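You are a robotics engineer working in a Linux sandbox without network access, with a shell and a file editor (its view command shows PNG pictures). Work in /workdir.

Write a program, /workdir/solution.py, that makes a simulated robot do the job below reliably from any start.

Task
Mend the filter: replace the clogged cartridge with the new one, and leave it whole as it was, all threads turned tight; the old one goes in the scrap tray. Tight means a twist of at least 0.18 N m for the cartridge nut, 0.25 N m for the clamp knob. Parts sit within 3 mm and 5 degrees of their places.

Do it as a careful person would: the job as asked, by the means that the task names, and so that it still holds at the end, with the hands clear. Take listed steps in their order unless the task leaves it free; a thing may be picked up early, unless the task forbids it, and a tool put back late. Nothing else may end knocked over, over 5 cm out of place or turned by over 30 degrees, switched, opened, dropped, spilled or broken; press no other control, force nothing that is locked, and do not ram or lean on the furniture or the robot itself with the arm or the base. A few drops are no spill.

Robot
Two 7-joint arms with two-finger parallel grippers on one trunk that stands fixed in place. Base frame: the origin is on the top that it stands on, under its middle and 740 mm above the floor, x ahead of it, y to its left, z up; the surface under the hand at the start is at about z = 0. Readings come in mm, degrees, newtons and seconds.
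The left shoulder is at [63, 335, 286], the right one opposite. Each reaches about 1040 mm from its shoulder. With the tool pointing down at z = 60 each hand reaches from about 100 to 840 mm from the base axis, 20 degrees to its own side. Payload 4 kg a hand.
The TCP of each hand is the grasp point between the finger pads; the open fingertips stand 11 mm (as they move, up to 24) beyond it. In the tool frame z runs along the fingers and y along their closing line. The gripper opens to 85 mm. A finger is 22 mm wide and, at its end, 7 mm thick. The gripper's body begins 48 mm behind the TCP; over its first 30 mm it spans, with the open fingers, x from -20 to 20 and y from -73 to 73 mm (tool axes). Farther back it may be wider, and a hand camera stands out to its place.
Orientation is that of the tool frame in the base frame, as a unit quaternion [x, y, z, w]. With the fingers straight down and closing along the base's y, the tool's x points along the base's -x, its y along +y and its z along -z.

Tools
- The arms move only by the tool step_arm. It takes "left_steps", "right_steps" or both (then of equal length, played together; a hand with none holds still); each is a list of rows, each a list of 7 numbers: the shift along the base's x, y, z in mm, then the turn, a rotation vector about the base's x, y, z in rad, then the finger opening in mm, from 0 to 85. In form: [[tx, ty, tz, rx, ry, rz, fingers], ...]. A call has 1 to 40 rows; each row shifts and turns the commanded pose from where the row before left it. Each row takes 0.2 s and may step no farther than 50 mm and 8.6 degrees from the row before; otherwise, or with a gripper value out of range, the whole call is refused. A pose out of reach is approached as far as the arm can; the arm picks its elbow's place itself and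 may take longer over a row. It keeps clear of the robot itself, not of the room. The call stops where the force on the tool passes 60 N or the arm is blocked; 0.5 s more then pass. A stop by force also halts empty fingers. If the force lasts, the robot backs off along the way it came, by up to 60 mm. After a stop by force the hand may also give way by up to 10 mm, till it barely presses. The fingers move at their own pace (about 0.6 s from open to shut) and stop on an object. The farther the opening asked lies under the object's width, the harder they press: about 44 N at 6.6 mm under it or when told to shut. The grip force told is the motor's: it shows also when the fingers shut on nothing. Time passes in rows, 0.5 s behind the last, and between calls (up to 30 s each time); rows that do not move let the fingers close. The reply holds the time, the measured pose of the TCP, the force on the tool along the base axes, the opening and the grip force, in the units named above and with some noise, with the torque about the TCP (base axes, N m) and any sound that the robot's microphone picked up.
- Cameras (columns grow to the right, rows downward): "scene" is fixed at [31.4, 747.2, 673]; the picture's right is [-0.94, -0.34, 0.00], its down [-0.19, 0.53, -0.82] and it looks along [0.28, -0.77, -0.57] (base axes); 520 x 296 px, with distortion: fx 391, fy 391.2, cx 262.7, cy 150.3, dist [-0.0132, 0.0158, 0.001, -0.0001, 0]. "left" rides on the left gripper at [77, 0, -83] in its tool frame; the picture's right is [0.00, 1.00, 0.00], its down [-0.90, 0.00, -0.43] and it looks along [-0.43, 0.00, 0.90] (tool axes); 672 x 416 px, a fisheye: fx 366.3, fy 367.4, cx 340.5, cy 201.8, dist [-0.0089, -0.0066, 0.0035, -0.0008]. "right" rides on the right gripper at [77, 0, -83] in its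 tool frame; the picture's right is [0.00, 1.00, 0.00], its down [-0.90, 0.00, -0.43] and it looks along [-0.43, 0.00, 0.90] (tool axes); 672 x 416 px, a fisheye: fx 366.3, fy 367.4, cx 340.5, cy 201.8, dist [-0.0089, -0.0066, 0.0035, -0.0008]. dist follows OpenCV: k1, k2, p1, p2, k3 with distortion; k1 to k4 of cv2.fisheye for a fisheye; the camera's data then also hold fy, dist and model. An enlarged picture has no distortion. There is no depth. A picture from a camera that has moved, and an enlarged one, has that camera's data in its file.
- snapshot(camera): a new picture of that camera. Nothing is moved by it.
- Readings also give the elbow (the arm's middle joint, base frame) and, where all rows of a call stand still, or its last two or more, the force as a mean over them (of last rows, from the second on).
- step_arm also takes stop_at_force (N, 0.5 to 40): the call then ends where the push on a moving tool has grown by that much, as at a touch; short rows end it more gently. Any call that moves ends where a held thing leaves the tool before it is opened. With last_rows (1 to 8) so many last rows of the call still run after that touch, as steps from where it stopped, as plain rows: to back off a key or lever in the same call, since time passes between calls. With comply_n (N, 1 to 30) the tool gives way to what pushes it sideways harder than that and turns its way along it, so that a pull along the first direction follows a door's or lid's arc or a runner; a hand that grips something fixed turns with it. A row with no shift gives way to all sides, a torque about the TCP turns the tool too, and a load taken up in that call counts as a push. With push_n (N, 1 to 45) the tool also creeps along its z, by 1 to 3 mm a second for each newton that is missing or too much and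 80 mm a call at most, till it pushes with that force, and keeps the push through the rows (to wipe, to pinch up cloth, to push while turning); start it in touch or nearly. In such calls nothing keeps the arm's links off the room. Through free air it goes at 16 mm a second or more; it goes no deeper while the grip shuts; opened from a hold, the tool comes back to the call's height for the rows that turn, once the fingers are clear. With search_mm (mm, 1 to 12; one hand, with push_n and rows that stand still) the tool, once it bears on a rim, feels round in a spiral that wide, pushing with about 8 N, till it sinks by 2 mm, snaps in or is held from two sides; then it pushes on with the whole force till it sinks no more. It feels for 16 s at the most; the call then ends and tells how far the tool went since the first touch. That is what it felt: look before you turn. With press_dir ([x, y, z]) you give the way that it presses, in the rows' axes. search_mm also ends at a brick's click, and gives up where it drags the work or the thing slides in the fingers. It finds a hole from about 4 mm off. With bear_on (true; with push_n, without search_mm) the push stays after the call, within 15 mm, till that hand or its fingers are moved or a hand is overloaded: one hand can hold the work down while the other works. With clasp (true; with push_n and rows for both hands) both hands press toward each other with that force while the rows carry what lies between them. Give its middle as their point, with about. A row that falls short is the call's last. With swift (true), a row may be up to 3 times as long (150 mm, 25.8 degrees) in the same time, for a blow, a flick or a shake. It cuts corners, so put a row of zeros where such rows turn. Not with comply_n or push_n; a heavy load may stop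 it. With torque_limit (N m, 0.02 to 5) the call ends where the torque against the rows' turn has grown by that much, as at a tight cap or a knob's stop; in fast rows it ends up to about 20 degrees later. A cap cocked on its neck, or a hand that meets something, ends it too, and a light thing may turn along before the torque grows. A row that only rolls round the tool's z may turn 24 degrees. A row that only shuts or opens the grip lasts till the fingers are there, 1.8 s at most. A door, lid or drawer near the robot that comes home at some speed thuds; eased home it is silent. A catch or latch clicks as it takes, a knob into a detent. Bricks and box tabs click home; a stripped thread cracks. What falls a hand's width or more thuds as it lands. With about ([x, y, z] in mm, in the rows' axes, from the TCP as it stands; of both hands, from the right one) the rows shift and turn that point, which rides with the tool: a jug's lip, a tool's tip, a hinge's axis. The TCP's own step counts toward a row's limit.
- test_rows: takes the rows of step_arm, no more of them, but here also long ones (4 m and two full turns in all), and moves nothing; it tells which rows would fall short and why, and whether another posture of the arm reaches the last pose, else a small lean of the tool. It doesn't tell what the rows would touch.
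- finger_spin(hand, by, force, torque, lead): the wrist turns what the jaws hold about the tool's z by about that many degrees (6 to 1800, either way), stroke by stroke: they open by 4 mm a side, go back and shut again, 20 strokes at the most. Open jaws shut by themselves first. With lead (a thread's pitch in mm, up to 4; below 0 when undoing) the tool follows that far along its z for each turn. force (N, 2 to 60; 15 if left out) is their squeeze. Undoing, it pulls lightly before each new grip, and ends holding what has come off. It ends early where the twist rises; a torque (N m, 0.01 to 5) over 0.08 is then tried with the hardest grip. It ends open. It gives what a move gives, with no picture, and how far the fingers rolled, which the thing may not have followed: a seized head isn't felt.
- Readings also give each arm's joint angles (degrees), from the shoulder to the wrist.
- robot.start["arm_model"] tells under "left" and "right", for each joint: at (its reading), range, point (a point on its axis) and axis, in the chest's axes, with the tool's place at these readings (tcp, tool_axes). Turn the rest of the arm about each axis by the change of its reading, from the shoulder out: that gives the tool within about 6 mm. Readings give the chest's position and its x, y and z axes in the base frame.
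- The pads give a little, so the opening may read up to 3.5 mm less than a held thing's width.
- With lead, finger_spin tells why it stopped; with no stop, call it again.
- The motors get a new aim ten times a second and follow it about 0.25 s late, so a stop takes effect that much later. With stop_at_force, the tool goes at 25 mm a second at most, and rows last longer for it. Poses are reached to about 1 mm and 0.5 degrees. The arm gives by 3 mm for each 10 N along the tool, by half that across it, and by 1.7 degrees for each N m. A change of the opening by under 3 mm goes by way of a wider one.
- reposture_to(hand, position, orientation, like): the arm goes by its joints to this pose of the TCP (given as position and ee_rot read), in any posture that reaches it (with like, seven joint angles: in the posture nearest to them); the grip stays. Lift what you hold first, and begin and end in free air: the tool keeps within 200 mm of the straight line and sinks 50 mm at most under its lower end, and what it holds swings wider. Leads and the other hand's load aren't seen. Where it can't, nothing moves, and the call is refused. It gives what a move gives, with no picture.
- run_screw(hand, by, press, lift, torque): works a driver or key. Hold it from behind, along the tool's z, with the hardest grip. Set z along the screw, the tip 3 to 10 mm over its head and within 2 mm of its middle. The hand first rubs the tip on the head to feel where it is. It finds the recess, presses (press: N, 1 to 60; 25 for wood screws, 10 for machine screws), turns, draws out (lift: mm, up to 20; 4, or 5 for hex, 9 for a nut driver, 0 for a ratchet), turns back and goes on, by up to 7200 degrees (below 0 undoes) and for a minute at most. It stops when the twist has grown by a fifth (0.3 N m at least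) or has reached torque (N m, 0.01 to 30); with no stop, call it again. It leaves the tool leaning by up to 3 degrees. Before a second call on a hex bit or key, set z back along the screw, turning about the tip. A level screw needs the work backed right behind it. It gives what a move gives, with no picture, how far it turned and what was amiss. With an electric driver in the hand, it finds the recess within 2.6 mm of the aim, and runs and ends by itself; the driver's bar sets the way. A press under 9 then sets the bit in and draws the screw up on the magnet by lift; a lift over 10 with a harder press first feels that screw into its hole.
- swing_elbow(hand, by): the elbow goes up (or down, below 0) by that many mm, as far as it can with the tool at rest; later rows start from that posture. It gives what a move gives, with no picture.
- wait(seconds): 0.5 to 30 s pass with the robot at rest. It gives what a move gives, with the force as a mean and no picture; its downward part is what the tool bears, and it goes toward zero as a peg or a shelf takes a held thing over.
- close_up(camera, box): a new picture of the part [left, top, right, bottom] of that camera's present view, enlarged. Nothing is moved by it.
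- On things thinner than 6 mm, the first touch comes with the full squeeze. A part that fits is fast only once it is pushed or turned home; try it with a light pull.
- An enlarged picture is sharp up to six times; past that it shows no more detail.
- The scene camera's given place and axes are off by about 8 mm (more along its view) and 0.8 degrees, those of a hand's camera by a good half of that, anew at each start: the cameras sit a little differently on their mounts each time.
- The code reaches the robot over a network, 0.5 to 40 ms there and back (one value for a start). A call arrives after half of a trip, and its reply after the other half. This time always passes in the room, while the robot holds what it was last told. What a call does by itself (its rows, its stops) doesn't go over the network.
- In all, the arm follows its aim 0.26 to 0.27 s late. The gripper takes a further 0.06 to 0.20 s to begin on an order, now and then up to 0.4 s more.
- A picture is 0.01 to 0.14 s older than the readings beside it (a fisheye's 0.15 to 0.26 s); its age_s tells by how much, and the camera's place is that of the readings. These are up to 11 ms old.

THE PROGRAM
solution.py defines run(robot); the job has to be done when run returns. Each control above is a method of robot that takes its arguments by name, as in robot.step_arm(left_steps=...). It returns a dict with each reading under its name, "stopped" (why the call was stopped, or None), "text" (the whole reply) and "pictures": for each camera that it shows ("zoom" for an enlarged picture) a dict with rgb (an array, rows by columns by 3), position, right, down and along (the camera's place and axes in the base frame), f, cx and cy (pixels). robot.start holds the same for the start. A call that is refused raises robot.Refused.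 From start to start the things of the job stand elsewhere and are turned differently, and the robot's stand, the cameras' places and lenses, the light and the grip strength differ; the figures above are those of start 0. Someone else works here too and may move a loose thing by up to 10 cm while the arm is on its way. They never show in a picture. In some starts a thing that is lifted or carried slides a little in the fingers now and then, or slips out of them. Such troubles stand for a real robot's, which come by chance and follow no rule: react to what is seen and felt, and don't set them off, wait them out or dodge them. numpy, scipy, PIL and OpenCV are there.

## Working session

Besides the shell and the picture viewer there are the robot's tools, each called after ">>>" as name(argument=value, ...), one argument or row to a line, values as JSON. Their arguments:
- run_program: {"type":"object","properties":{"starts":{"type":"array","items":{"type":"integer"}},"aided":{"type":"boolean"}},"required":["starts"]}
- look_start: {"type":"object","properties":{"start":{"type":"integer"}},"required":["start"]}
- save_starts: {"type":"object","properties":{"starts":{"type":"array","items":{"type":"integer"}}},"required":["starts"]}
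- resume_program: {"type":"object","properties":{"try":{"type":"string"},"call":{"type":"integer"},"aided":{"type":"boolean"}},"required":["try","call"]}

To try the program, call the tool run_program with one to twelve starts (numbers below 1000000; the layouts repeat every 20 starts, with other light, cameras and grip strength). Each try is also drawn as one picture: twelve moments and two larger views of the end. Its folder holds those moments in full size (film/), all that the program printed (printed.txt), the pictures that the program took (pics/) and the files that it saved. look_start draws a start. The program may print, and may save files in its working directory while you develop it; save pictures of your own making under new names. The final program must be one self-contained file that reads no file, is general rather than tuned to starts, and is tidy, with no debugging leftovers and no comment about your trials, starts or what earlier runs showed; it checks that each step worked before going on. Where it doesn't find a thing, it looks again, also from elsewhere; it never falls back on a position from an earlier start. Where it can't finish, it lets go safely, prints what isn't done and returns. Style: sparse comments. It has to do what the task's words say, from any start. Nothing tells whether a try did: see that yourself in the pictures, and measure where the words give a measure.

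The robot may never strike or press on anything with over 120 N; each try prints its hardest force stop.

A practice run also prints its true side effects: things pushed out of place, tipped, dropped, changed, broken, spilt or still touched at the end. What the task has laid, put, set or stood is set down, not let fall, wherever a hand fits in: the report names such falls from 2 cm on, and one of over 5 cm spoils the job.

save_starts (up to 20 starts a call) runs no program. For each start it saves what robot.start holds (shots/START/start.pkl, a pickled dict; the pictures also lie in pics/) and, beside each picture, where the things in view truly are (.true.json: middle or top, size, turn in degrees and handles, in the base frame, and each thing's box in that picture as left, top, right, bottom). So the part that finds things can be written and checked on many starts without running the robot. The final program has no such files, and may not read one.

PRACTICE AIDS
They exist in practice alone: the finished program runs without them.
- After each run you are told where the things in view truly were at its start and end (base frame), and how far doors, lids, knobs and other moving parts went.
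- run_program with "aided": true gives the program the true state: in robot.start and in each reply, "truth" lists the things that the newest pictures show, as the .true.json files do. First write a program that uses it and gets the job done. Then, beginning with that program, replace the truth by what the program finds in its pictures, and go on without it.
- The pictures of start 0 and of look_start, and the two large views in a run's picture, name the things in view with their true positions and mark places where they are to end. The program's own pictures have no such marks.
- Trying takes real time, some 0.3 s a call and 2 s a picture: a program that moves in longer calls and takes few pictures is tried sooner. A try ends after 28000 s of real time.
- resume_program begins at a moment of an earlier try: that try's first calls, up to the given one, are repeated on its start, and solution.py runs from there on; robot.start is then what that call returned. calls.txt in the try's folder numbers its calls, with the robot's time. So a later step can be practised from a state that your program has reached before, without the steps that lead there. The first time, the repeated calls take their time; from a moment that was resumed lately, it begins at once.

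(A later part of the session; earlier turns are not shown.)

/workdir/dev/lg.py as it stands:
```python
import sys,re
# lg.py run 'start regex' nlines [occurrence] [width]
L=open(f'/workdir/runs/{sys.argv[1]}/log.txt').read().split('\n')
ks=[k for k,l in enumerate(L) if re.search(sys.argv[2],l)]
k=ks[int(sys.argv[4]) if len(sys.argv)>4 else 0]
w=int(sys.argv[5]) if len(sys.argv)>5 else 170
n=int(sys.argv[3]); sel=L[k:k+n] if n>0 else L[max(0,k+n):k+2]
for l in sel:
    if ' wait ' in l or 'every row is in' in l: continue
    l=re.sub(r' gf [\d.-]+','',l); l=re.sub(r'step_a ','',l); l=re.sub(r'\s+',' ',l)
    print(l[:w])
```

```bash
cd /workdir && python dev/lg.py 016_start5 '> screw clamp' 110 0 200 | grep -v 'route\|test_rows\|travel' | sed -E 's/stopped in row/STOP/; s/\(right hand\)//' | cut -c1-125 | grep -v ' w 4[0-9]\.[0-9]$' | head -64
```

```text
 > screw clamp knob
803 1 995.4 p [135.2, 200.1, 165.0] yaw -115.4 F [-0.9, 0.5, 0.2] T -0.03 w 38.8
804 8 998.3 p [135.0, 199.9, 164.3] yaw 70.0 F [1.2, -0.5, 0.2] T -0.02 w 38.8
805 4 999.6 p [135.0, 199.9, 164.3] yaw 70.0 F [1.1, 1.54, -10.11] T -0.05 w 38.8
806 1 1000.4 p [135.0, 199.9, 164.3] yaw 70.0 F [-1.2, -1.4, -2.5] T -0.03 w 38.8
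 # comes_up = False
814 1 1011.7 p [135.4, 200.0, 167.7] yaw -115.1 F [-0.42, 0.0, 0.04] T 0.03 w 38.8
815 8 1015.2 p [135.1, 199.8, 167.1] yaw 69.8 F [-2.5, 1.7, -0.1] T -0.04 w 38.8
816 4 1016.5 p [135.1, 199.8, 167.1] yaw 69.9 F [-2.3, 4.34, -7.08] T -0.05 w 38.8
817 1 1017.3 p [135.2, 199.8, 167.1] yaw 69.9 F [-3.9, -0.1, -0.1] T -0.01 w 38.8
 # comes_up = False
825 1 1028.2 p [135.1, 200.2, 167.4] yaw -115.2 F [0.44, 0.14, 0.19] T -0.01 w 39.5
826 8 1030.9 p [134.9, 200.0, 166.8] yaw 69.5 F [-0.3, -3.9, 0.6] T 0.02 w 39.0
833 1 1040.8 p [135.1, 200.1, 166.3] yaw -115.0 F [0.08, -0.25, 1.41] T -0.01 w 39.7
834 8 1043.5 p [134.8, 200.0, 165.8] yaw 69.3 F [-0.9, -6.9, 1.1] T 0.05 w 39.7
842 1 1054.5 p [135.1, 199.9, 166.0] yaw -115.1 F [-0.33, -0.06, 1.3] T -0.02 w 39.9
843 8 1057.2 p [134.8, 199.8, 165.2] yaw 69.6 F [-1.8, 0.1, 3.2] T -0.06 w 39.9
851 1 1066.8 p [134.5, 199.1, 164.4] yaw -115.1 F [0.08, -0.63, 0.08] T -0.01 w 39.6
852 8 1069.6 p [135.2, 200.6, 163.7] yaw 69.5 F [3.6, 0.4, 0.4] T 0.03 w 39.6
857 1 1076.7 p [135.2, 200.1, 164.2] yaw -115.3 F [1.39, -1.13, 0.46] T -0.02 w 39.2
858 8 1079.4 p [135.0, 199.7, 163.6] yaw 69.6 F [0.9, -6.6, 2.1] T 0.05 w 39.2
859 1 1081.7 p [135.0, 199.7, 163.6] yaw 69.5 F [-0.03, 0.36, -0.03] T 0.0 w 50.2
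860 8 1084.6 p [135.0, 200.7, 163.0] yaw -114.9 F [-0.5, -0.2, -0.4] T -0.01 w 50.2
861 2 1085.5 p [132.7, 203.3, 162.2] yaw -115.2 F [0.3, -0.8, 0.7] T -0.03 w 50.2
862 2 1086.5 p [133.9, 201.3, 162.2] yaw -115.0 F [-0.4, 0.0, 0.2] T -0.02 w 50.2
863 2 1087.4 p [134.8, 200.1, 163.3] yaw -115.2 F [-0.1, 1.1, -0.1] T 0.02 w 50.2
864 1 1088.5 p [135.1, 200.0, 163.4] yaw -115.1 F [0.36, -0.64, 0.26] T 0.01 w 38.6
865 8 1091.4 p [134.9, 200.0, 162.9] yaw 69.9 F [-2.5, 0.5, 0.5] T 0.04 w 38.6
873 1 1101.3 p [135.1, 199.9, 162.3] yaw -115.2 F [-0.39, 0.23, 0.31] T 0.01 w 39.2
874 8 1104.0 p [134.9, 200.0, 162.0] yaw 69.5 F [0.2, -2.1, 1.6] T -0.06 w 38.8
882 1 1114.6 p [135.0, 199.7, 161.1] yaw -115.2 F [0.07, -0.12, 0.13] T 0.01 w 39.5
883 8 1117.3 p [135.1, 200.1, 160.8] yaw 69.6 F [0.7, -1.8, -0.5] T -0.01 w 39.5
889 1 1125.6 p [135.0, 200.0, 160.2] yaw -115.0 F [0.08, 0.06, 0.4] T 0.0 w 39.4
890 8 1127.9 p [134.9, 199.9, 159.7] yaw 121.3 F [-0.4, -0.1, 1.3] T -0.04 w 39.4 STOP 7 : the torque grew by the amount aske
891 1 1128.6 p [134.9, 199.9, 159.7] yaw 118.2 F [-0.7, -1.0, 1.3] T 0.13 w 39.4
892 1 1129.4 p [134.9, 199.9, 159.7] yaw 114.1 F [-1.1, -0.7, 1.5] T 0.3 w 39.4
893 1 1130.1 p [134.9, 199.9, 159.6] yaw 110.2 F [1.5, 0.8, -1.0] T 0.1 w 39.4
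894 1 1130.8 p [135.1, 199.9, 159.8] yaw 106.4 F [1.2, 0.8, 0.2] T 0.24 w 39.4
895 1 1131.6 p [135.1, 199.9, 159.7] yaw 102.5 F [0.6, -1.0, 0.0] T 0.26 w 39.4
896 1 1132.3 p [134.9, 200.6, 159.7] yaw 98.5 F [-1.0, -0.9, 0.0] T 0.42 w 39.4
897 1 1133.0 p [134.9, 200.8, 159.7] yaw 94.1 F [-0.7, 0.0, 0.3] T 0.27 w 39.4
898 1 1133.8 p [135.0, 199.5, 159.8] yaw 90.0 F [0.0, 0.2, -0.1] T 0.13 w 39.1
899 1 1134.5 p [135.0, 199.7, 159.8] yaw 86.7 F [-0.5, -1.7, 0.7] T 0.42 w 39.0
900 1 1135.2 p [135.0, 200.0, 159.8] yaw 82.9 F [1.0, 0.4, 1.1] T 0.44 w 38.2
901 1 1136.0 p [135.0, 200.0, 159.7] yaw 78.8 F [1.2, -0.8, 1.3] T 0.34 w 38.2
907 1 1143.5 p [134.8, 199.3, 161.8] yaw -121.7 F [-2.3, 1.6, 0.1] T 0.34 w 39.5
908 1 1144.2 p [134.8, 199.6, 161.9] yaw -126.6 F [-1.9, -0.7, 0.2] T 0.11 w 39.1
909 1 1144.9 p [134.9, 199.8, 162.0] yaw -129.6 F [0.1, 1.2, -0.3] T 0.47 w 38.5
```

```bash
cd /workdir && ls && wc -l src/* dev/* && cat src/f_job.py
```

```text
dev
pics
runs
shots
solution.py
src
src_old
src_v14
start0
view
  172 src/a_head.py
  141 src/b_hand.py
  268 src/c_view.py
  187 src/d_scene.py
  135 src/e_pilot.py
  369 src/f_job.py
   56 dev/base.py
    1 dev/cal010.pkl
   20 dev/common.py
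   27 dev/ds.py
   89 dev/fit1.py
   16 dev/fit2.py
   71 dev/hooks.py
    9 dev/inhand.py
   11 dev/lg.py
   22 dev/seg.py
   13 dev/sh.py
    9 dev/t_brass.py
   29 dev/t_dims.py
   28 dev/t_fit.py
   22 dev/t_knob.py
   16 dev/t_ov.py
    7 dev/t_ov2.py
    5 dev/t_regrasp.py
   20 dev/t_rest.py
   21 dev/t_seat.py
   11 dev/t_spot.py
   18 dev/t_survey.py
   13 dev/t_twist.py
   28 dev/vis0.py
   37 dev/x_drop.py
   33 dev/x_slip.py
 1904 total


class Job:
    def __init__(self, robot):
        self.robot = robot
        self.hand = Hand(robot)
        self.camera = Camera(self.hand)
        self.scene = Scene(robot.start)
        self.pilot = Pilot(self.hand, self.scene)
        self.sweep = None

    # Looking

    def lookouts(self):
        """Wide pictures from high up; yields all taken so far after each round."""
        hand, views = self.hand, []
        hand.fingers(85)
        for places, yaw in ((LOOKOUTS, 0.0), (MORE_LOOKOUTS, -180.0), (MORE_LOOKOUTS, -90.0)):
            self.pilot.go_aloft()
            hand.roll(yaw)
            for xy in places:
                hand.attempt(at(xy, 500) - attitude(yaw, -20).apply(self.camera.place), yaw, -20)
                views.append(self.camera.wide())
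                self.scene.carve(views[-1])
            yield views

    def survey(self):
        scene = self.scene
        self.hand.go(at(self.hand.aim, ALOFT[2]))
        for views in self.lookouts():
            scene.tray = spot_tray(views) or scene.tray
            cartridges = [foot for score, foot in spot_part(NEW, views, [0]) if score > 0.4]
            if scene.tray and cartridges:
                scene.loose[NEW] = cartridges[0] + NEW.points
                scene.open[scene.near(cartridges[0], 50)] = True
                if any(self.find_axis(xy) for xy in spot_filter(views)[:2]):
                    return
        raise Trouble('the filter, the new cartridge or the scrap tray is not to be seen')

    def find_axis(self, xy):
        """Finds the filter's axis, and the camera's error, from pictures taken all round it."""
        hand, scene, camera = self.hand, self.scene, self.camera
        scene.filter, camera.fix = xy, np.zeros(6)
        self.pilot.go_aloft()
        hand.roll(-180)
        self.sweep = low, high = self.pilot.free_sweep()
        yaws = np.linspace(min(high, low + 240), low, 4)
        self.pilot.travel(at(xy, 280), yaws[0])
        views = [camera.close(at(xy, 50), 80)]
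        scene.filter, met = fit_filter(camera, views, xy, 22)
        if met > 0.6:
            hand.go(at(scene.filter, 190))
            for yaw in yaws:
                hand.roll(yaw)
                views.append(camera.close(at(scene.filter, 65), 70))
            scene.filter, met = fit_filter(camera, views, scene.filter, 12)
        return met > 0.6

    def find_tray(self):
        tray = next(filter(None, map(spot_tray, self.lookouts())), None)
        if not tray:
            raise Trouble('the scrap tray is not to be seen')
        self.scene.tray = tray

    def height_on_filter(self, part):
        """How far over its seat a part sits, seen from two sides; None if it is not seen on the rod."""
        hand, (low, high) = self.hand, self.sweep
        seat = at(self.scene.filter, part.seat)
        first = float(np.clip(hand.aim_yaw, low, high))
        second = max(first - 150, low) if first - low > high - first else min(first + 150, high)
        self.pilot.travel(at(seat, 200), first)
        views = [self.camera.close(seat + part.core * UP, 55)]
        hand.roll(second)
        views.append(self.camera.close(seat + part.core * UP, 55))
        fits = [fit_part(part, views, Rest(seat + rise * UP), 3, (2, 2, 10)) for rise in (0, 8)]
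        rest, met = max(fits, key=lambda fit: fit[1])
        return max(rest.foot[2] - part.seat, 0) if met > 0.55 and rest.foot[2] > part.seat - 4 else None

    def measure(self, part, near, span):
        """The foot of a part that stands upright near a point, from a close look; or None."""
        foot = self.scene.ground(near)
        view = self.camera.close(foot + part.core * UP, part.solids[0][0] + span + 25)
        rest, met = fit_part(part, [view], Rest(foot), span)
        return rest.foot if met > 0.68 else None

    def inspect(self, part, near):
        """How a part rests near a point, seen from two sides; None if it is not there."""
        ground, views, yaws = self.scene.ground(near), [], YAWS[1:-1]
        for _ in range(2):
            pose = self.pilot.viewpoint(ground, yaws)
            if pose:
                self.pilot.travel(*pose)
                views.append(self.camera.close(ground + part.height / 2 * UP, part.height / 2 + 55))
                yaws = yaws[np.abs(wrap(yaws - pose[1])) > 70]
        rest, met = fit_rest(part, views, ground) if views else (None, 0)
        if met < 0.6:
            return None
        self.scene.loose[part] = rest.place(part.points)
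        return rest

    def locate(self, part):
        """How a part rests, where it was left or else wherever it is found; None if it is on the filter."""
        scene = self.scene
        if part in scene.mounted:
            return None
        self.hand.fingers(85)
        if part in scene.loose:
            rest = self.inspect(part, scene.loose[part][0])
            if rest:
                return rest
            del scene.loose[part]
        else:
            height = self.height_on_filter(part)
            if height is not None:
                scene.mounted[part] = height
                return None
        tried = [points[0] for points in scene.loose.values()]
        for views in self.lookouts():
            guesses = [near for _, near in spot_part(part, views, part.leans) if all(gap(near, t) > 30 for t in tried)]
            for near in guesses[:3]:
                rest = self.inspect(part, near)
                if rest:
                    return rest
                tried.append(near)
        raise Trouble('it is nowhere to be seen')

    def lies_in_tray(self, part):
        """Whether the ground all round a part shows the tray's colour."""
        foot = at(self.scene.loose[part][0], TRAY_FLOOR)
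        view, ring = self.camera.close(foot, 80), foot + circle(part.radius + 8, 10, 48)
        return view.shows('tray', ring).sum() > max(12, 5 * view.shows('table', ring).sum())

    # Taking and leaving

    def take(self, part):
        """Gets a part into the hand, upright, from wherever it is."""
        for _ in range(6):
            rest = self.locate(part)
            if not rest:
                return self.take_off(part)
            pose = not rest.lean and self.pilot.stance(part.hold, rest.foot)
            if pose:
                return self.pick(part, pose)
            self.stand_anew(part, rest)
        raise Trouble('it will not stand upright')

    def take_off(self, part):
        hand, (low, high) = self.hand, self.sweep
        grip = at(self.scene.filter, part.seat + part.grip + self.scene.mounted[part])
        hand.opening = part.hold.opening
        self.pilot.travel(at(grip, max(185, grip[2] + 25)), low if part.pitch else float(np.clip(hand.aim_yaw, low, high)))
        del self.scene.mounted[part]
        if hand.feel_down(grip[2], 6, 5):
            raise Trouble('the hand met something over the filter')
        hand.settle(grip)
        hand.grasp(part.hold)
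        if part.pitch:
            self.unscrew(part, grip)
        self.lift_off(part)

    def lift_off(self, part):
        self.hand.go(at(self.hand.aim, ROD_TOP + 22 + part.grip), step=12)

    def unscrew(self, part, grip):
        hand, (low, high) = self.hand, self.sweep
        turns = 0.0
        while turns < 10:
            stroke = (high - hand.aim_yaw) / 360
            if not hand.roll(high, part.pitch * stroke):
                raise Trouble('its thread will not undo')
            turns += stroke
            if hand.comes_up():
                return
            self.regrip(part, grip + part.pitch * turns * UP, low)
        raise Trouble('its thread does not end')

    def regrip(self, part, grip, yaw):
        hand = self.hand
        hand.release(part.width + 10)
        hand.roll(yaw)
        hand.settle(grip)
        hand.grasp(part.hold)

    def reach_for(self, hold, pose):
        """Brings the open fingers, along their length, to either side of a loose part."""
        hand, (pos, yaw, tilt) = self.hand, pose
        hand.opening = hold.opening
        self.pilot.travel(pos - 40 * attitude(yaw, tilt).apply(UP), yaw, tilt)
        if not hand.attempt(pos, step=5, stop_at_force=6):
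            raise Trouble('the hand met something on its way down')

    def lift(self, hold):
        self.hand.grasp(hold)
        del self.scene.loose[hold.part]
        self.hand.go(self.hand.aim + 40 * UP, step=12)

    def pick(self, part, pose):
        self.reach_for(part.hold, pose)
        foot = self.measure(part, pose[0], 10)
        if foot is None or gap(foot, pose[0]) > 6:
            raise Trouble('it is no longer where it was')
        self.hand.settle(at(foot, pose[0][2]))
        self.lift(part.hold)

    def stand_anew(self, part, rest):
        """Takes hold of a part as it lies, and stands it on a free place as upright as the hand can."""
        pilot, core = self.pilot, rest.place(part.core * UP)
        for hold, side, last in regrasps(part, rest.lean):
            yaws = [yaw for yaw in rest.way + side + np.arange(-720, 1, 360 if rest.lean % 180 else 15) if YAWS[0] < yaw < YAWS[-1]]
            poses = [(core - attitude(yaw, hold.tilt).apply(hold.points[0]), yaw, hold.tilt) for yaw in yaws]
            pose = pilot.choose(poses, hold.opening, part)
            if pose and pilot.parking(hold, last):
                self.reach_for(hold, pose)
                self.hand.settle(pose[0], hold.tilt)
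                self.lift(hold)
                self.park(last)
                return pilot.go_aloft()
        raise Trouble('the hand cannot get at it')

    def set_down(self, pose):
        """Lowers the held part until it touches, and lets it go."""
        hand, scene, (pos, yaw, tilt) = self.hand, self.scene, pose
        self.pilot.travel(pos + 55 * UP, yaw, tilt)
        if not hand.feel_down(pos[2] - 8):
            raise Trouble('it met no ground')
        points = at(hand.pos, pos[2]) + hand.rot.apply(hand.hold.points)
        if hand.pos[2] > pos[2] + 16:
            scene.open[scene.near(points[0], 50), :3] = False
            raise Trouble('something is in its way')
        scene.loose[hand.hold.part] = points
        hand.release()
        hand.back_off()

    def park(self, tilt=0):
        pose = self.pilot.parking(self.hand.hold, tilt)
        if not pose:
            raise Trouble('there is no room for it on the table')
        self.set_down(pose)

    def let_go(self):
        """Frees the hand: a part that is fast stays on the filter, any other is left on the table."""
        hand, hold = self.hand, self.hand.hold
        if hold and gap(hand.pos, self.scene.filter) < 15 and hand.pos[2] < ROD_TOP + 10 + hold.part.grip:
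            if hold.part.pitch and not hand.comes_up():
                hand.release()
            else:
                self.lift_off(hold.part)
        if hand.hold:
            self.park(hold.tilt)
        elif hand.aim[2] < 190:
            hand.fingers(max(hand.width + 15, 60))
            hand.back_off()

    # Fitting

    def put_on(self, part):
        """Lowers the held part down the rod until it bears on its seat or its thread."""
        hand, (low, high) = self.hand, self.sweep
        home = at(self.scene.filter, part.seat + part.grip)
        top = at(home, ROD_TOP + 22 + part.grip)
        self.pilot.travel(top, high if part.pitch else float(np.clip(hand.aim_yaw, low, high)))
        hand.settle(top)
        for z in sorted({ROD_TOP + part.grip + 5, home[2] + part.mouth + 5, home[2] + 14}, reverse=True):
            if hand.feel_down(z):
                break
            hand.settle(at(home, z))
        else:
            if not hand.feel_down(home[2] - 6):
                raise Trouble('it met no seat')
        highest = home[2] + (part.mouth if part.pitch else 0)
        for _ in range(2):
            if hand.pos[2] > highest + 2.5:
                hand.feel_in()
        if hand.pos[2] > highest + 20:
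            raise Trouble('it will not go onto the rod')

    def screw(self, part):
        """Turns the held part home in quick strokes, then in small steps until it is tight."""
        hand, (low, high) = self.hand, self.sweep
        hand.go(hand.aim - UP)
        turns, twists = 0.0, None
        while turns < 9 and len(twists or ()) < 40:
            if hand.aim_yaw < low + 8:
                if turns < 1.1 and hand.comes_up():
                    raise Trouble('its thread has not caught')
                rise = max(part.mouth - part.pitch * turns, 0)
                self.regrip(part, at(self.scene.filter, part.seat + part.grip + rise), high)
            yaw = hand.yaw
            if twists is None:
                if not hand.roll(low, -part.pitch * (hand.aim_yaw - low) / 360, torque_limit=0.12):
                    twists = []
            else:
                hand.roll(hand.aim_yaw - 4)
                twists.append(hand.torque)
                if sum(twist > part.twist for twist in twists) == 2:
                    return
                if len(twists) > 10 and np.mean(twists[-8:]) < 0.08:
                    twists = None
            turns += (yaw - hand.yaw) / 360
        raise Trouble('it does not get tight')

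    # The steps; each can start afresh from wherever a mishap has left its part

    def remove(self, part):
        if not self.locate(part):
            self.take_off(part)
            self.park()

    def scrap(self, part):
        scene = self.scene
        if self.locate(part):
            if self.lies_in_tray(part):
                return
            self.find_tray()
        self.take(part)
        middle = at(scene.tray[0], TRAY_FLOOR)
        outward = at(middle - scene.shoulder, 0) / gap(middle, scene.shoulder)
        pose = (self.pilot.stance(part.hold, middle)
                or self.pilot.stance(part.hold, middle + 18 * outward, (0, -7, 7, -14, 14, -20, 20)))
        if not pose:
            raise Trouble('the scrap tray is out of reach')
        self.set_down(pose)
        if self.measure(part, scene.loose[part][0], 22) is None or not self.lies_in_tray(part):
            raise Trouble('it is not seen in the scrap tray')

    def fit(self, part):
        self.take(part)
        self.put_on(part)
        if part.pitch:
            self.screw(part)
        self.hand.release()
        self.scene.mounted[part] = self.height_on_filter(part) or 0.0
        if self.scene.mounted[part] > 3.5:
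            raise Trouble('it sits too high')

    def persist(self, step, part):
        """Does a step, and again after each mishap."""
        for attempt in range(7):
            try:
                if attempt:
                    self.let_go()
                    self.pilot.go_aloft()
                return step(part)
            except Trouble as trouble:
                print(f'{part.name}: {trouble}')
        raise Trouble(f'the {part.name} keeps giving trouble')

    def withdraw(self):
        """Leaves the hand empty and clear of everything, as far as it can."""
        for _ in range(3):
            with suppress(Trouble, self.robot.Refused):
                self.let_go()
                return self.pilot.go_aloft()


def run(robot):
    job = Job(robot)
    steps = [(job.remove, KNOB), (job.remove, COVER), (job.remove, NUT), (job.scrap, OLD),
             (job.fit, NEW), (job.fit, NUT), (job.fit, COVER), (job.fit, KNOB)]
    try:
        job.pilot.park_left()
        job.survey()
        while steps:
            job.persist(*steps[0])
            del steps[0]
        print('The filter is mended.')
    except (Trouble, robot.Refused) as trouble:
        print(f'Stopped: {trouble}. Not done:', ', '.join(f'{step.__name__} the {part.name}' for step, part in steps))
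    job.withdraw()
```

```bash
cd /workdir && cat src/a_head.py src/b_hand.py
```

```text
"""Mends the filter with the right arm, guided by that hand's camera and by touch."""
import re
from contextlib import suppress
from dataclasses import dataclass, replace
from functools import partial
from itertools import product
from typing import NamedTuple

import cv2
import numpy as np
from scipy.ndimage import map_coordinates
from scipy.spatial.transform import Rotation as Rot

UP = np.array([0.0, 0.0, 1.0])
FINGERS_DOWN = Rot.from_quat([0, 1, 0, 0])
ROD_TOP = 143
FILTER_TOP = 158
TRAY_FLOOR = 4
WRIST = 310
HUB = (280, 0)
ALOFT = np.array([290.0, -90.0, 390.0])
YAWS = np.arange(-315, 76, 15.0)
EASY_YAWS = (-240, -30)
TILTS = np.arange(-70, 46, 5.0)
DETOURS = (HUB, (200, -70), (200, 60), (290, -130), (140, 110), (380, 0))
LOOKOUTS = ((230, -170), (330, -110), (320, 60), (220, 130))
MORE_LOOKOUTS = ((380, -250), (420, 0), (330, 200), (170, 50))

# Kinds of edge: the channel that shows one, and its sign inside.
DARKER, LIGHTER, REDDER = ('light', -1), ('light', 1), ('red', 1)

# The closed filter: its opaque cylinders, and its sharp circles as radius, height and kind of edge.
FILTER_SOLIDS = ((27, 34, 89), (21, 89, 92), (15, 92, 107), (18, 120, 143), (20, 143, 158))
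FILTER_RINGS = ((48, 43, LIGHTER), (43, 43, DARKER), (35.5, 35, LIGHTER), (21.1, 92, REDDER))


class Trouble(Exception):
    """A step did not work."""


@dataclass(frozen=True)
class Part:
    """A round part, in mm from the middle of its foot."""
    name: str
    solids: tuple                 # opaque cylinders (radius, from height, to height); the fingers hold the last
    leans: tuple                  # angles from upright at which it can rest
    width: float                  # between the fingers
    grip: float                   # height of the TCP when they hold it
    seat: float                   # height of its foot on the filter
    mouth: float                  # how far over the seat it first has to fit
    pitch: float = 0
    twist: float = 0              # N m to tighten it with
    glass: tuple = ()
    colour: str = 'dark'
    edges: tuple = (DARKER,)      # how the outline of each solid shows

    @property
    def hull(self):
        return self.glass + self.solids

    @property
    def radius(self):
        return max(solid[0] for solid in self.hull)

    @property
    def height(self):
        return self.solids[-1][2]

    @property
    def core(self):
        """Height of the middle of the solid that the fingers hold."""
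        return sum(self.solids[-1][1:]) / 2

    @property
    def points(self):
        """The core, then points all over the hull."""
        discs = [disc(r, z) for r, low, high in self.hull for z in np.linspace(low, high, 2 + int(high - low) // 40)]
        return np.vstack([self.core * UP, *discs])

    @property
    def hold(self):
        """The upright part held from above."""
        return Hold(self, FINGERS_DOWN.apply(self.points - self.grip * UP), self.width)

    def level(self, height, lean):
        """How far a point of the axis is over the ground when the part leans."""
        sin, cos = np.sin(np.radians(abs(lean))), np.cos(np.radians(lean))
        return max(r * sin + (height - z) * cos for r, *ends in self.hull for z in ends)


KNOB = Part('clamp knob', ((10, 0, 8.5), (19.2, 8.7, 21)), (0, 43, 90, 180), 39.5, 25, 136, 7, pitch=1.25, twist=0.42,
            edges=(REDDER, DARKER))
COVER = Part('cover', ((18, 86, 102.5),), (0, 90, 141), 36, 110, 34, 23, glass=((40, 0, 85),))
NUT = Part('cartridge nut', ((21, 0, 3.5), (14.5, 3.5, 18)), (0, 113, 180), 29.5, 29.5, 89, 11, pitch=1.75, twist=0.3,
           colour='nut', edges=(REDDER, REDDER))
OLD = Part('clogged cartridge', ((27, 0, 55.5),), (0, 90), 54, 65, 34, 7, colour='thing')
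NEW = replace(OLD, name='new cartridge')


class Hold(NamedTuple):
    """A part in the fingers: its points in the tool's frame, its width, and the hand's tilt when it is taken."""
    part: Part
    points: np.ndarray
    width: float
    tilt: float = 0.0

    @property
    def opening(self):
        return min(85, self.width + 28)


class Rest(NamedTuple):
    """How a part lies: its foot, and how far and which way its axis leans."""
    foot: np.ndarray
    lean: float = 0.0
    way: float = 0.0

    @property
    def rot(self):
        return Rot.from_euler('ZY', [self.way, self.lean], degrees=True)

    def place(self, points):
        return self.foot + self.rot.apply(points)


def attitude(yaw, tilt=0.0):
    """Fingers down with the camera looking along yaw, then swung by tilt that way."""
    return Rot.from_euler('ZY', [yaw, -tilt], degrees=True) * FINGERS_DOWN


def heading(angle):
    return np.array([np.cos(np.radians(angle)), np.sin(np.radians(angle)), 0.0])


def wrap(angle):
    return (angle + 180) % 360 - 180


def at(xy, z):
    return np.array([xy[0], xy[1], z], float)


def gap(a, b):
    return float(np.hypot(a[0] - b[0], a[1] - b[1]))


def circle(radius, z, count=24):
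    angles = np.arange(count) * 2 * np.pi / count
    return np.c_[radius * np.cos(angles), radius * np.sin(angles), np.full(count, float(z))]


def disc(radius, z):
    return np.r_[circle(radius, z, 12), circle(radius / 2, z, 6)]


def grid(x_range, y_range, step):
    x, y = np.meshgrid(np.arange(*x_range, step), np.arange(*y_range, step), indexing='ij')
    return np.c_[x.ravel(), y.ravel(), np.zeros(x.size)]


def between(path, step, turn):
    """Cuts a path of (position, yaw, tilt) into small steps; yields each as x, y, z, yaw, tilt."""
    corners = [np.r_[corner] for corner in path]
    for start, end in zip(corners, corners[1:]):
        way = end - start
        count = int(np.ceil(max(np.linalg.norm(way[:3]) / step, np.hypot(*way[3:]) / turn) - 1e-6))
        yield from np.linspace(start, end, count + 1)[1:]


def finger_reach(opening):
    """How far the fingertips stand beyond the TCP."""
    return np.interp(opening, [0, 30, 38, 54, 70, 85], [24, 23.5, 22.6, 20, 16.5, 11])


class Hand:
    """The right hand: what it was told, what it reads, and its basic moves."""

    def __init__(self, robot):
        self.robot = robot
        self.yaw, self.wrist = 0.0, robot.start['right_joint angles'][-1]
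        self.opening = 85.0
        self.hold = None
        self.fell_short = False
        self.read(robot.start)
        self.resync()

    def read(self, reply):
        self.pos = np.array(reply['right_position'], float)
        self.rot = Rot.from_quat(reply['right_ee_rot'])
        self.width = reply['right_gripper_width']
        self.force = np.array(reply.get('right_mean force', reply['right_contact_force']), float)
        self.torque = reply['right_torque'][2]
        wrist = reply['right_joint angles'][-1]
        expected = self.yaw + wrist - self.wrist
        closing = self.rot.apply([0, 1, 0])
        self.yaw = expected + wrap(np.degrees(np.arctan2(-closing[0], closing[1])) - expected)
        self.wrist = wrist

    def resync(self):
        self.aim, self.aim_rot, self.aim_yaw = self.pos.copy(), self.rot, self.yaw
        fingers = self.rot.apply(UP)
        self.aim_tilt = np.degrees(np.arctan2(fingers @ heading(self.yaw), -fingers[2]))

    def rows(self, path, step, turn):
        """Rows from the commanded pose through a path of (position, yaw, tilt)."""
        steps = list(between([(self.aim, self.aim_yaw, self.aim_tilt), *path], step, turn)) or [np.r_[path[-1]]]
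        poses = [(self.aim, self.aim_rot), *((pose[:3], attitude(*pose[3:])) for pose in steps)]
        return [[float(v) for v in (*(pos - last), *(rot * last_rot.inv()).as_rotvec(), self.opening)]
                for (last, last_rot), (pos, rot) in zip(poses, poses[1:])]

    def still(self, count=1):
        return [[0.0] * 6 + [float(self.opening)]] * count

    def play(self, rows, **options):
        """Runs rows; True if all of them ran."""
        for first in range(0, len(rows), 40):
            reply = self.robot.step_arm(right_steps=rows[first:first + 40], **options)
            self.read(reply)
            self.fell_short = 'out of reach' in reply['text']
            cut = bool(reply['stopped']) or self.fell_short
            if cut and "on the row's line" in reply['text']:
                way = np.array(rows[0][:3]) / (np.linalg.norm(rows[0][:3]) + 1e-9)
                self.aim = self.aim + way * (way @ (self.pos - self.aim))
            elif cut:
                self.resync()
            if self.hold and (self.width < self.hold.width - 9 or 'left the tool' in reply['text']):
                self.resync()
                self.hold = None
                raise Trouble('it slipped out of the fingers')
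            if cut:
                return False
        return True

    def attempt(self, pos=None, yaw=None, tilt=None, step=45, rest=0, **options):
        pos = self.aim if pos is None else np.array(pos, float)
        yaw = self.aim_yaw if yaw is None else yaw
        tilt = self.aim_tilt if tilt is None else tilt
        rolling = tilt == 0 and self.aim_rot.apply(UP)[2] < 1e-9 - 1 and np.linalg.norm(pos - self.aim) < 5
        rows = self.rows([(pos, yaw, tilt)], step, 23.5 if rolling else 8) + self.still(rest)
        self.aim, self.aim_rot, self.aim_yaw, self.aim_tilt = pos.copy(), attitude(yaw, tilt), yaw, tilt
        return self.play(rows, **options)

    def go(self, pos=None, yaw=None, tilt=None, **options):
        if not self.attempt(pos, yaw, tilt, **options):
            raise Trouble('the arm was stopped on its way')

    def settle(self, pos, tilt=0.0):
        """Goes to a pose and takes out what is left of the sideways error."""
        self.go(pos, tilt=tilt, rest=1)
        for _ in range(4):
            error = (pos - self.pos) * [1, 1, 0]
            if np.linalg.norm(error) < 0.45:
                break
            self.go(self.aim + 0.7 * error, rest=1)

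    def back_off(self):
        """Draws the open fingers back along their length, then up."""
        self.attempt(self.aim - 45 * self.aim_rot.apply(UP), step=25)
        self.attempt(self.aim + 45 * UP)

    def feel_down(self, z, force=4.0, step=4):
        """Sinks to z or to the first touch; True at a touch."""
        return not self.attempt(at(self.aim, z), step=step, stop_at_force=force)

    def roll(self, yaw, rise=0.0, **options):
        return self.attempt(self.aim + rise * UP, yaw, 0.0, **options)

    def fingers(self, opening):
        self.opening = float(np.clip(opening, 0, 85))
        self.play(self.still())

    def pause(self):
        self.read(self.robot.wait(seconds=0.5))

    def grasp(self, hold):
        self.fingers(0)
        if abs(self.width - hold.width) > 4:
            raise Trouble('the fingers did not close on it')
        self.hold = hold

    def release(self, opening=None):
        opening, self.hold = opening or self.hold.opening, None
        self.fingers(opening)

    def comes_up(self):
        """Pulls lightly; a part that is on its thread holds the hand back."""
        start = self.aim.copy()
        self.go(start + 4 * UP, rest=3)
        if self.force[2] > -2.5:
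            return True
        self.go(start)
        return False

    def feel_in(self):
        """Feels round for the hole that a held part has missed, and pushes it home."""
        self.play(self.still(5), push_n=10, search_mm=3)
        self.resync()

    def reposture(self):
        """Brings the arm into its elbow-up posture over the middle of the table."""
        with suppress(self.robot.Refused):
            self.read(self.robot.reposture_to(hand='right', position=ALOFT.tolist(), orientation=[0, 1, 0, 0],
                                              like=[45, 0, 0, 90, 0, 90, 135]))
            self.yaw = wrap(self.yaw)
            self.resync()

    def short_rows(self, path, step, turn):
        """For each test row along a path, whether it would fall short."""
        rows = self.rows(path, step, turn)
        if len(rows) > 40 and turn < 80:
            return self.short_rows(path, 1.3 * step, 1.3 * turn)
        found = re.search(r'fall short: rows? ([\d, ]+)', self.robot.test_rows(right_steps=rows[:40])['text'])
        return np.isin(np.arange(len(rows)) + 1, [int(k) for k in re.findall(r'\d+', found.group(1) if found else '')])
```

```bash
cd /workdir && cat src/c_view.py
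```

```text
class Camera:
    """The hand's camera: its mount as given, and a correction found from pictures."""

    def __init__(self, hand):
        self.hand = hand
        self.lens = hand.robot.start['pictures']['right']
        back = hand.rot.inv()
        self.place = back.apply(self.lens['position'] - hand.pos)
        self.axes = back.apply([self.lens[k] for k in ('right', 'down', 'along')])
        self.fix = np.zeros(6)

    def mount(self):
        turn = Rot.from_rotvec(np.radians(self.fix[:3])).as_matrix()
        return self.place + self.fix[3:] @ self.axes, turn @ self.axes

    def wide(self):
        self.hand.pause()
        return View(self, self.hand.robot.snapshot(camera='right')['pictures']['right'])

    def close(self, point, radius):
        """An enlarged picture of a ball around a point."""
        self.hand.pause()
        whole = View(self, self.lens)
        size = np.array(self.lens['rgb'].shape[1::-1])
        half = min(radius * whole.scale(point), size[1] / 2)
        middle = np.clip(whole.project(point), half, size - half)
        box = [int(v) for v in (*(middle - half), *(middle + half))]
        return View(self, self.hand.robot.close_up(camera='right', box=box)['pictures']['zoom'])


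class View:
    """One picture, with the pose of the hand that took it."""

    def __init__(self, camera, picture):
        self.camera = camera
        self.pos, self.rot, self.opening = camera.hand.pos, camera.hand.rot, camera.hand.width
        self.focal = np.array([picture['f'], picture.get('fy', picture['f'])])
        self.middle = np.array([picture['cx'], picture['cy']])
        self.fisheye = picture['dist'] if picture.get('model') == 'fisheye' else None
        self.rgb = cv2.GaussianBlur(picture['rgb'].astype(np.float32), (0, 0), 1.0)
        self.size = np.array(self.rgb.shape[1::-1])
        self.refresh()
        log = np.log(self.rgb + 12)
        light, tint = log.mean(2), log[..., [0, 2]] - log[..., [1]]
        green = (tint.sum(2) < -0.2) & (tint.max(2) < 0.02)
        green = green if green.mean() > 0.02 else np.ones_like(green)
        light = light - np.median(light[green])
        table = (np.linalg.norm(tint - np.median(tint[green], 0), axis=2) < 0.13) & (light > -0.6)
        tray = (tint[..., 0] > 0.05) & (tint[..., 1] < -0.35) & (light > -0.9)
        self.maps = dict(light=light, red=tint[..., 0], green=-tint.sum(2), table=table, tray=tray, bare=table | tray, thing=~table & ~tray,
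                         dark=(light < -0.3) & ~table, nut=(tint[..., 0] > 0.3) & (tint[..., 1] > -0.25))

    def refresh(self):
        place, axes = self.camera.mount()
        self.eye, self.axes = self.pos + self.rot.apply(place), self.rot.apply(axes)

    def project(self, points):
        p = (points - self.eye) @ self.axes.T
        if self.fisheye is None:
            return p[..., :2] / p[..., 2:] * self.focal + self.middle
        off = np.hypot(p[..., 0], p[..., 1]) + 1e-9
        angle = np.arctan2(off, p[..., 2])
        bent = angle * np.polyval([*self.fisheye[::-1], 1], angle ** 2)
        return p[..., :2] * (bent / off)[..., None] * self.focal + self.middle

    def on_level(self, pixels, z):
        """Where the rays through these pixels meet a level."""
        m = (np.asarray(pixels, float) - self.middle) / self.focal
        if self.fisheye is not None:
            bent = np.linalg.norm(m, axis=-1, keepdims=True) + 1e-9
            angle = bent / np.polyval([*self.fisheye[::-1], 1], bent ** 2)
            m = m / bent * np.tan(np.minimum(angle, 1.5))
        rays = np.concatenate([m, np.ones_like(m[..., :1])], -1) @ self.axes
        return self.eye + rays * (z - self.eye[2]) / np.minimum(rays[..., 2:], -1e-3)

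    def slopes(self, channel):
        if (channel, 'slopes') not in self.maps:
            self.maps[channel, 'slopes'] = np.gradient(cv2.GaussianBlur(self.maps[channel], (0, 0), 2.5))[::-1]
        return self.maps[channel, 'slopes']

    def scale(self, point):
        """Pixels to a mm at a point."""
        return self.focal[0] / np.linalg.norm(point - self.eye)

    def inside(self, pixels):
        return ((pixels > 1) & (pixels < self.size - 2)).all(-1)

    def shows(self, name, points):
        """The named map at these points; nought outside the picture."""
        pixels = self.project(points)
        u, v = np.moveaxis(np.clip(np.rint(pixels), 0, self.size - 1).astype(int), -1, 0)
        return self.maps[name][v, u] * self.inside(pixels)

    def behind_fingers(self, points):
        """Whether the line of sight to these points also meets a finger."""
        back = self.rot.inv()
        eye = back.apply(self.eye - self.pos)
        rays = back.apply(points - self.eye)
        hit = np.zeros(len(points), bool)
        for x in (-12, 0, 12):
            p = eye + rays * (x - eye[0]) / np.minimum(rays[:, :1], -1e-6)
            side = np.abs(p[:, 1]) - self.opening / 2
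            hit |= (p[:, 2] < finger_reach(self.opening) + 2) & (side > -2) & (side < 16 + np.maximum(-p[:, 2], 0))
        return hit


def meets(points, eye, solids, grow=0.0, beyond=False):
    """Whether the sight line to each point (or on past it) passes through a coaxial cylinder."""
    way = eye - points
    way[:, 2] += 1e-9
    nearest = -(points[:, :2] * way[:, :2]).sum(1) / (way[:, :2] ** 2).sum(1)
    hit = np.zeros(len(points), bool)
    for radius, low, high in solids:
        ends = np.clip(np.sort((np.array([low, high]) - points[:, 2:]) / way[:, 2:]), -9 if beyond else 0, 1)
        t = np.clip(nearest, ends[:, 0], ends[:, 1])[:, None]
        hit |= (np.hypot(*(points + way * t)[:, :2].T) < radius + grow) & (ends[:, 1] > ends[:, 0] + 1e-3)
    return hit


def find_edges(view, kind, points, outer, span):
    """Looks for an edge within span mm across each point: the points with one, their pixels and normals."""
    pixels = view.project(points)
    normals = view.project(outer) - pixels
    normals /= np.linalg.norm(normals, axis=1, keepdims=True)
    reach = max(2.0, span * view.scale(points[0]))
    steps = np.arange(-reach - 1, reach + 1.01, 0.5)
    line = pixels[:, None] + normals[:, None] * steps[:, None]
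    channel, sign = kind
    values = map_coordinates(view.maps[channel], [line[..., 1], line[..., 0]], order=1, mode='nearest')
    slope = sign * (values[:, :-2] - values[:, 2:])
    best = np.clip(slope.argmax(1), 1, slope.shape[1] - 2)
    before, peak, after = (slope[np.arange(len(best)), best + k] for k in (-1, 0, 1))
    good = (peak > 0.04) & (peak >= before) & (peak >= after) & view.inside(line).all(1)
    offset = steps[best + 1] + 0.25 * (before - after) / np.minimum(before - 2 * peak + after, -1e-6)
    return points[good], (pixels + normals * offset[:, None])[good], normals[good]


def filter_edges(view, base):
    """The filter's sharp circles where they show: kind of edge, points, and the same a little outward."""
    for radius, z, kind in FILTER_RINGS:
        points, outer = circle(radius, z, 96), circle(radius + 0.5, z, 96)
        hidden = meets(points, view.eye - base, [s for s in FILTER_SOLIDS if s[2] > z + 1], 2)
        seen = ~hidden & ~view.behind_fingers(points + base)
        if seen.any():
            yield kind, points[seen] + base, outer[seen] + base


def part_edges(part, rot, view, foot):
    """A part's outline in a view: its end circles where they bound it, and its sides if it leans."""
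    eye = rot.inv().apply(view.eye - foot)
    for (radius, low, high), kind in zip(part.solids, part.edges):
        points = np.r_[circle(radius, low, 96), circle(radius, high, 96)]
        outward = points * [1, 1, 0] / radius + np.sign(points[:, 2:] - (low + high) / 2) * UP
        across = np.cross(np.cross(UP, points), eye - points)
        across *= 0.3 * np.sign((across * outward).sum(1, keepdims=True)) / np.linalg.norm(across, axis=1, keepdims=True)
        for side in (-1, 1) if abs(rot.apply(UP)[2]) < 0.9 else ():
            touch = heading(np.degrees(np.arctan2(eye[1], eye[0]) + side * np.arccos(min(radius / np.hypot(*eye[:2]), 1))))
            line = radius * touch + np.arange(low + 1, high, 1.5)[:, None] * UP
            points, across = np.r_[points, line], np.r_[across, np.tile(0.3 * touch, (len(line), 1))]
        seen = ~meets(points + across, eye, part.solids, beyond=True) & ~view.behind_fingers(foot + rot.apply(points))
        if seen.any():
            yield kind, foot + rot.apply(points[seen]), foot + rot.apply((points + across)[seen])


def best_shift(view, edges, span):
    """The shift in pixels, up to span mm, that lays these edges best on the picture's."""
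    votes, reach = 0.0, None
    for (channel, sign), points, outer in edges:
        reach = reach or int(span * view.scale(points[0]))
        slopes = [np.pad(slope, reach) for slope in view.slopes(channel)]
        pixels = view.project(points)
        normals = view.project(outer) - pixels
        normals *= -sign / np.linalg.norm(normals, axis=1, keepdims=True)
        keep = view.inside(pixels)
        for (u, v), normal in zip(np.rint(pixels[keep]).astype(int), normals[keep]):
            window = np.s_[v:v + 2 * reach + 1:2, u:u + 2 * reach + 1:2]
            votes += np.clip(slopes[0][window] * normal[0] + slopes[1][window] * normal[1], -0.04, 0.04)
    if np.ndim(votes) == 0:
        return np.zeros(2)
    return 2 * np.array(np.unravel_index(np.argmax(votes), votes.shape))[::-1] - reach


def solve(start, misses, middle, spread, scale):
    """Robust least squares for misses (mm) that count little beyond scale, with a prior."""
    x = np.array(start, float)
    for _ in range(5):
        miss = misses(x)
        slope = np.array([(misses(x + 0.01 * e) - miss) / 0.01 for e in np.eye(len(x))]).T
        weight = 1.5 / (1 + (miss / scale) ** 2)
        x -= np.linalg.solve(slope.T * weight @ slope + np.diag(1 / spread ** 2),
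                             slope.T * weight @ miss + (x - middle) / spread ** 2)
    return x, misses(x)


def fit_edges(views, edges, place, core, x, prior, span):
    """Fits values x so that the edges of a thing at place(x) meet the pictures'; also gives the share met."""
    def mark_misses(x):
        point = place(x) + core
        return np.concatenate([(v.project(point) - mark) / v.scale(point) for v, mark in zip(views, marks)])

    def edge_misses(x):
        shift = place(x) - foot
        return np.concatenate([((v.project(p + shift) - u) * n).sum(1) / v.scale(foot + core) for v, p, u, n in found])

    foot = place(x)
    marks = [view.project(foot + core) + best_shift(view, edges(view, foot), span) for view in views]
    x, _ = solve(x, mark_misses, *prior, 10)
    for span in (4, 2.5, 1.5, 1):
        foot = place(x)
        sought = [(view, edge) for view in views for edge in edges(view, foot)]
        found = [(view, *find_edges(view, *edge, span)) for view, edge in sought]
        if sum(len(points) for _, points, _, _ in found) < 10:
            return x, 0.0
        x, misses = solve(x, edge_misses, *prior, 0.35 * span)
    return x, (np.abs(misses) < 0.9).sum() / sum(len(edge[1]) for _, edge in sought)


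def fit_filter(camera, views, xy, span):
    """The filter's axis, fitted together with the camera's correction."""
    def place(x):
        camera.fix = x[2:]
        for view in views:
            view.refresh()
        return at(x, 0)

    prior = np.r_[xy, np.zeros(6)], np.array([30, 30, 0.5, 0.5, 0.5, 4, 4, 4])
    x, met = fit_edges(views, filter_edges, place, 55 * UP, np.r_[xy, camera.fix], prior, span)
    return x[:2], met


def fit_part(part, views, rest, span, spread=(20, 20, 0.01)):
    """Shifts a part until its outline meets the pictures'; also gives the share met."""
    edges = partial(part_edges, part, rest.rot)
    prior = rest.foot, np.array(spread)
    foot, met = fit_edges(views, edges, np.array, rest.rot.apply(part.core * UP), rest.foot, prior, span)
    return rest._replace(foot=foot), met


def fit_rest(part, views, ground):
    """How a part lies with its core over a point of the ground; also gives the share of its outline met."""
    def attempt(over, lean, way, span):
        offset = Rest(ground, lean, way).rot.apply(part.core * UP)
        foot = at(over, ground[2] + part.level(part.core, lean)) - offset
        rest, met = fit_part(part, views, Rest(foot, lean, wrap(way)), span)
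        top = rest.place(circle(6.5, part.height))
        brass_up = part is KNOB and not lean and all(view.shows('dark', top).mean() < 0.3 for view in views)
        return rest, 0 if brass_up else met

    def best(over, stands, span):
        return max((attempt(over, lean, way, span) for lean, way in stands), key=lambda fit: fit[1])

    rest, met = attempt(ground, 0, 0, 22)
    if met < 0.75:
        rest, met = best(ground, [(lean, way) for lean in part.leans for way in range(0, 360, 12 if lean % 180 else 360)], 22)
    if rest.lean % 180:
        fits = [best(rest.place(part.core * UP), product([rest.lean], rest.way + flip + np.arange(-8, 9, 2)), 3)
                for flip in ((0, 180) if rest.lean == 90 else (0,))]
        return max(fits, key=lambda fit: sum(haze(view, fit[0]) for view in views) if part.glass else fit[1])
    return rest, met


def haze(view, rest):
    """How much the table's green is dulled where the cover's glass would be."""
    points = rest.place(np.vstack([disc(36, z) for z in range(5, 75, 5)]))
    dull = np.median(view.maps['green'][view.maps['table']]) - view.shows('green', points)
    return np.where(view.shows('tray', points) | ~view.inside(view.project(points)), 0.01, np.clip(dull, 0, 0.06)).mean()
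```

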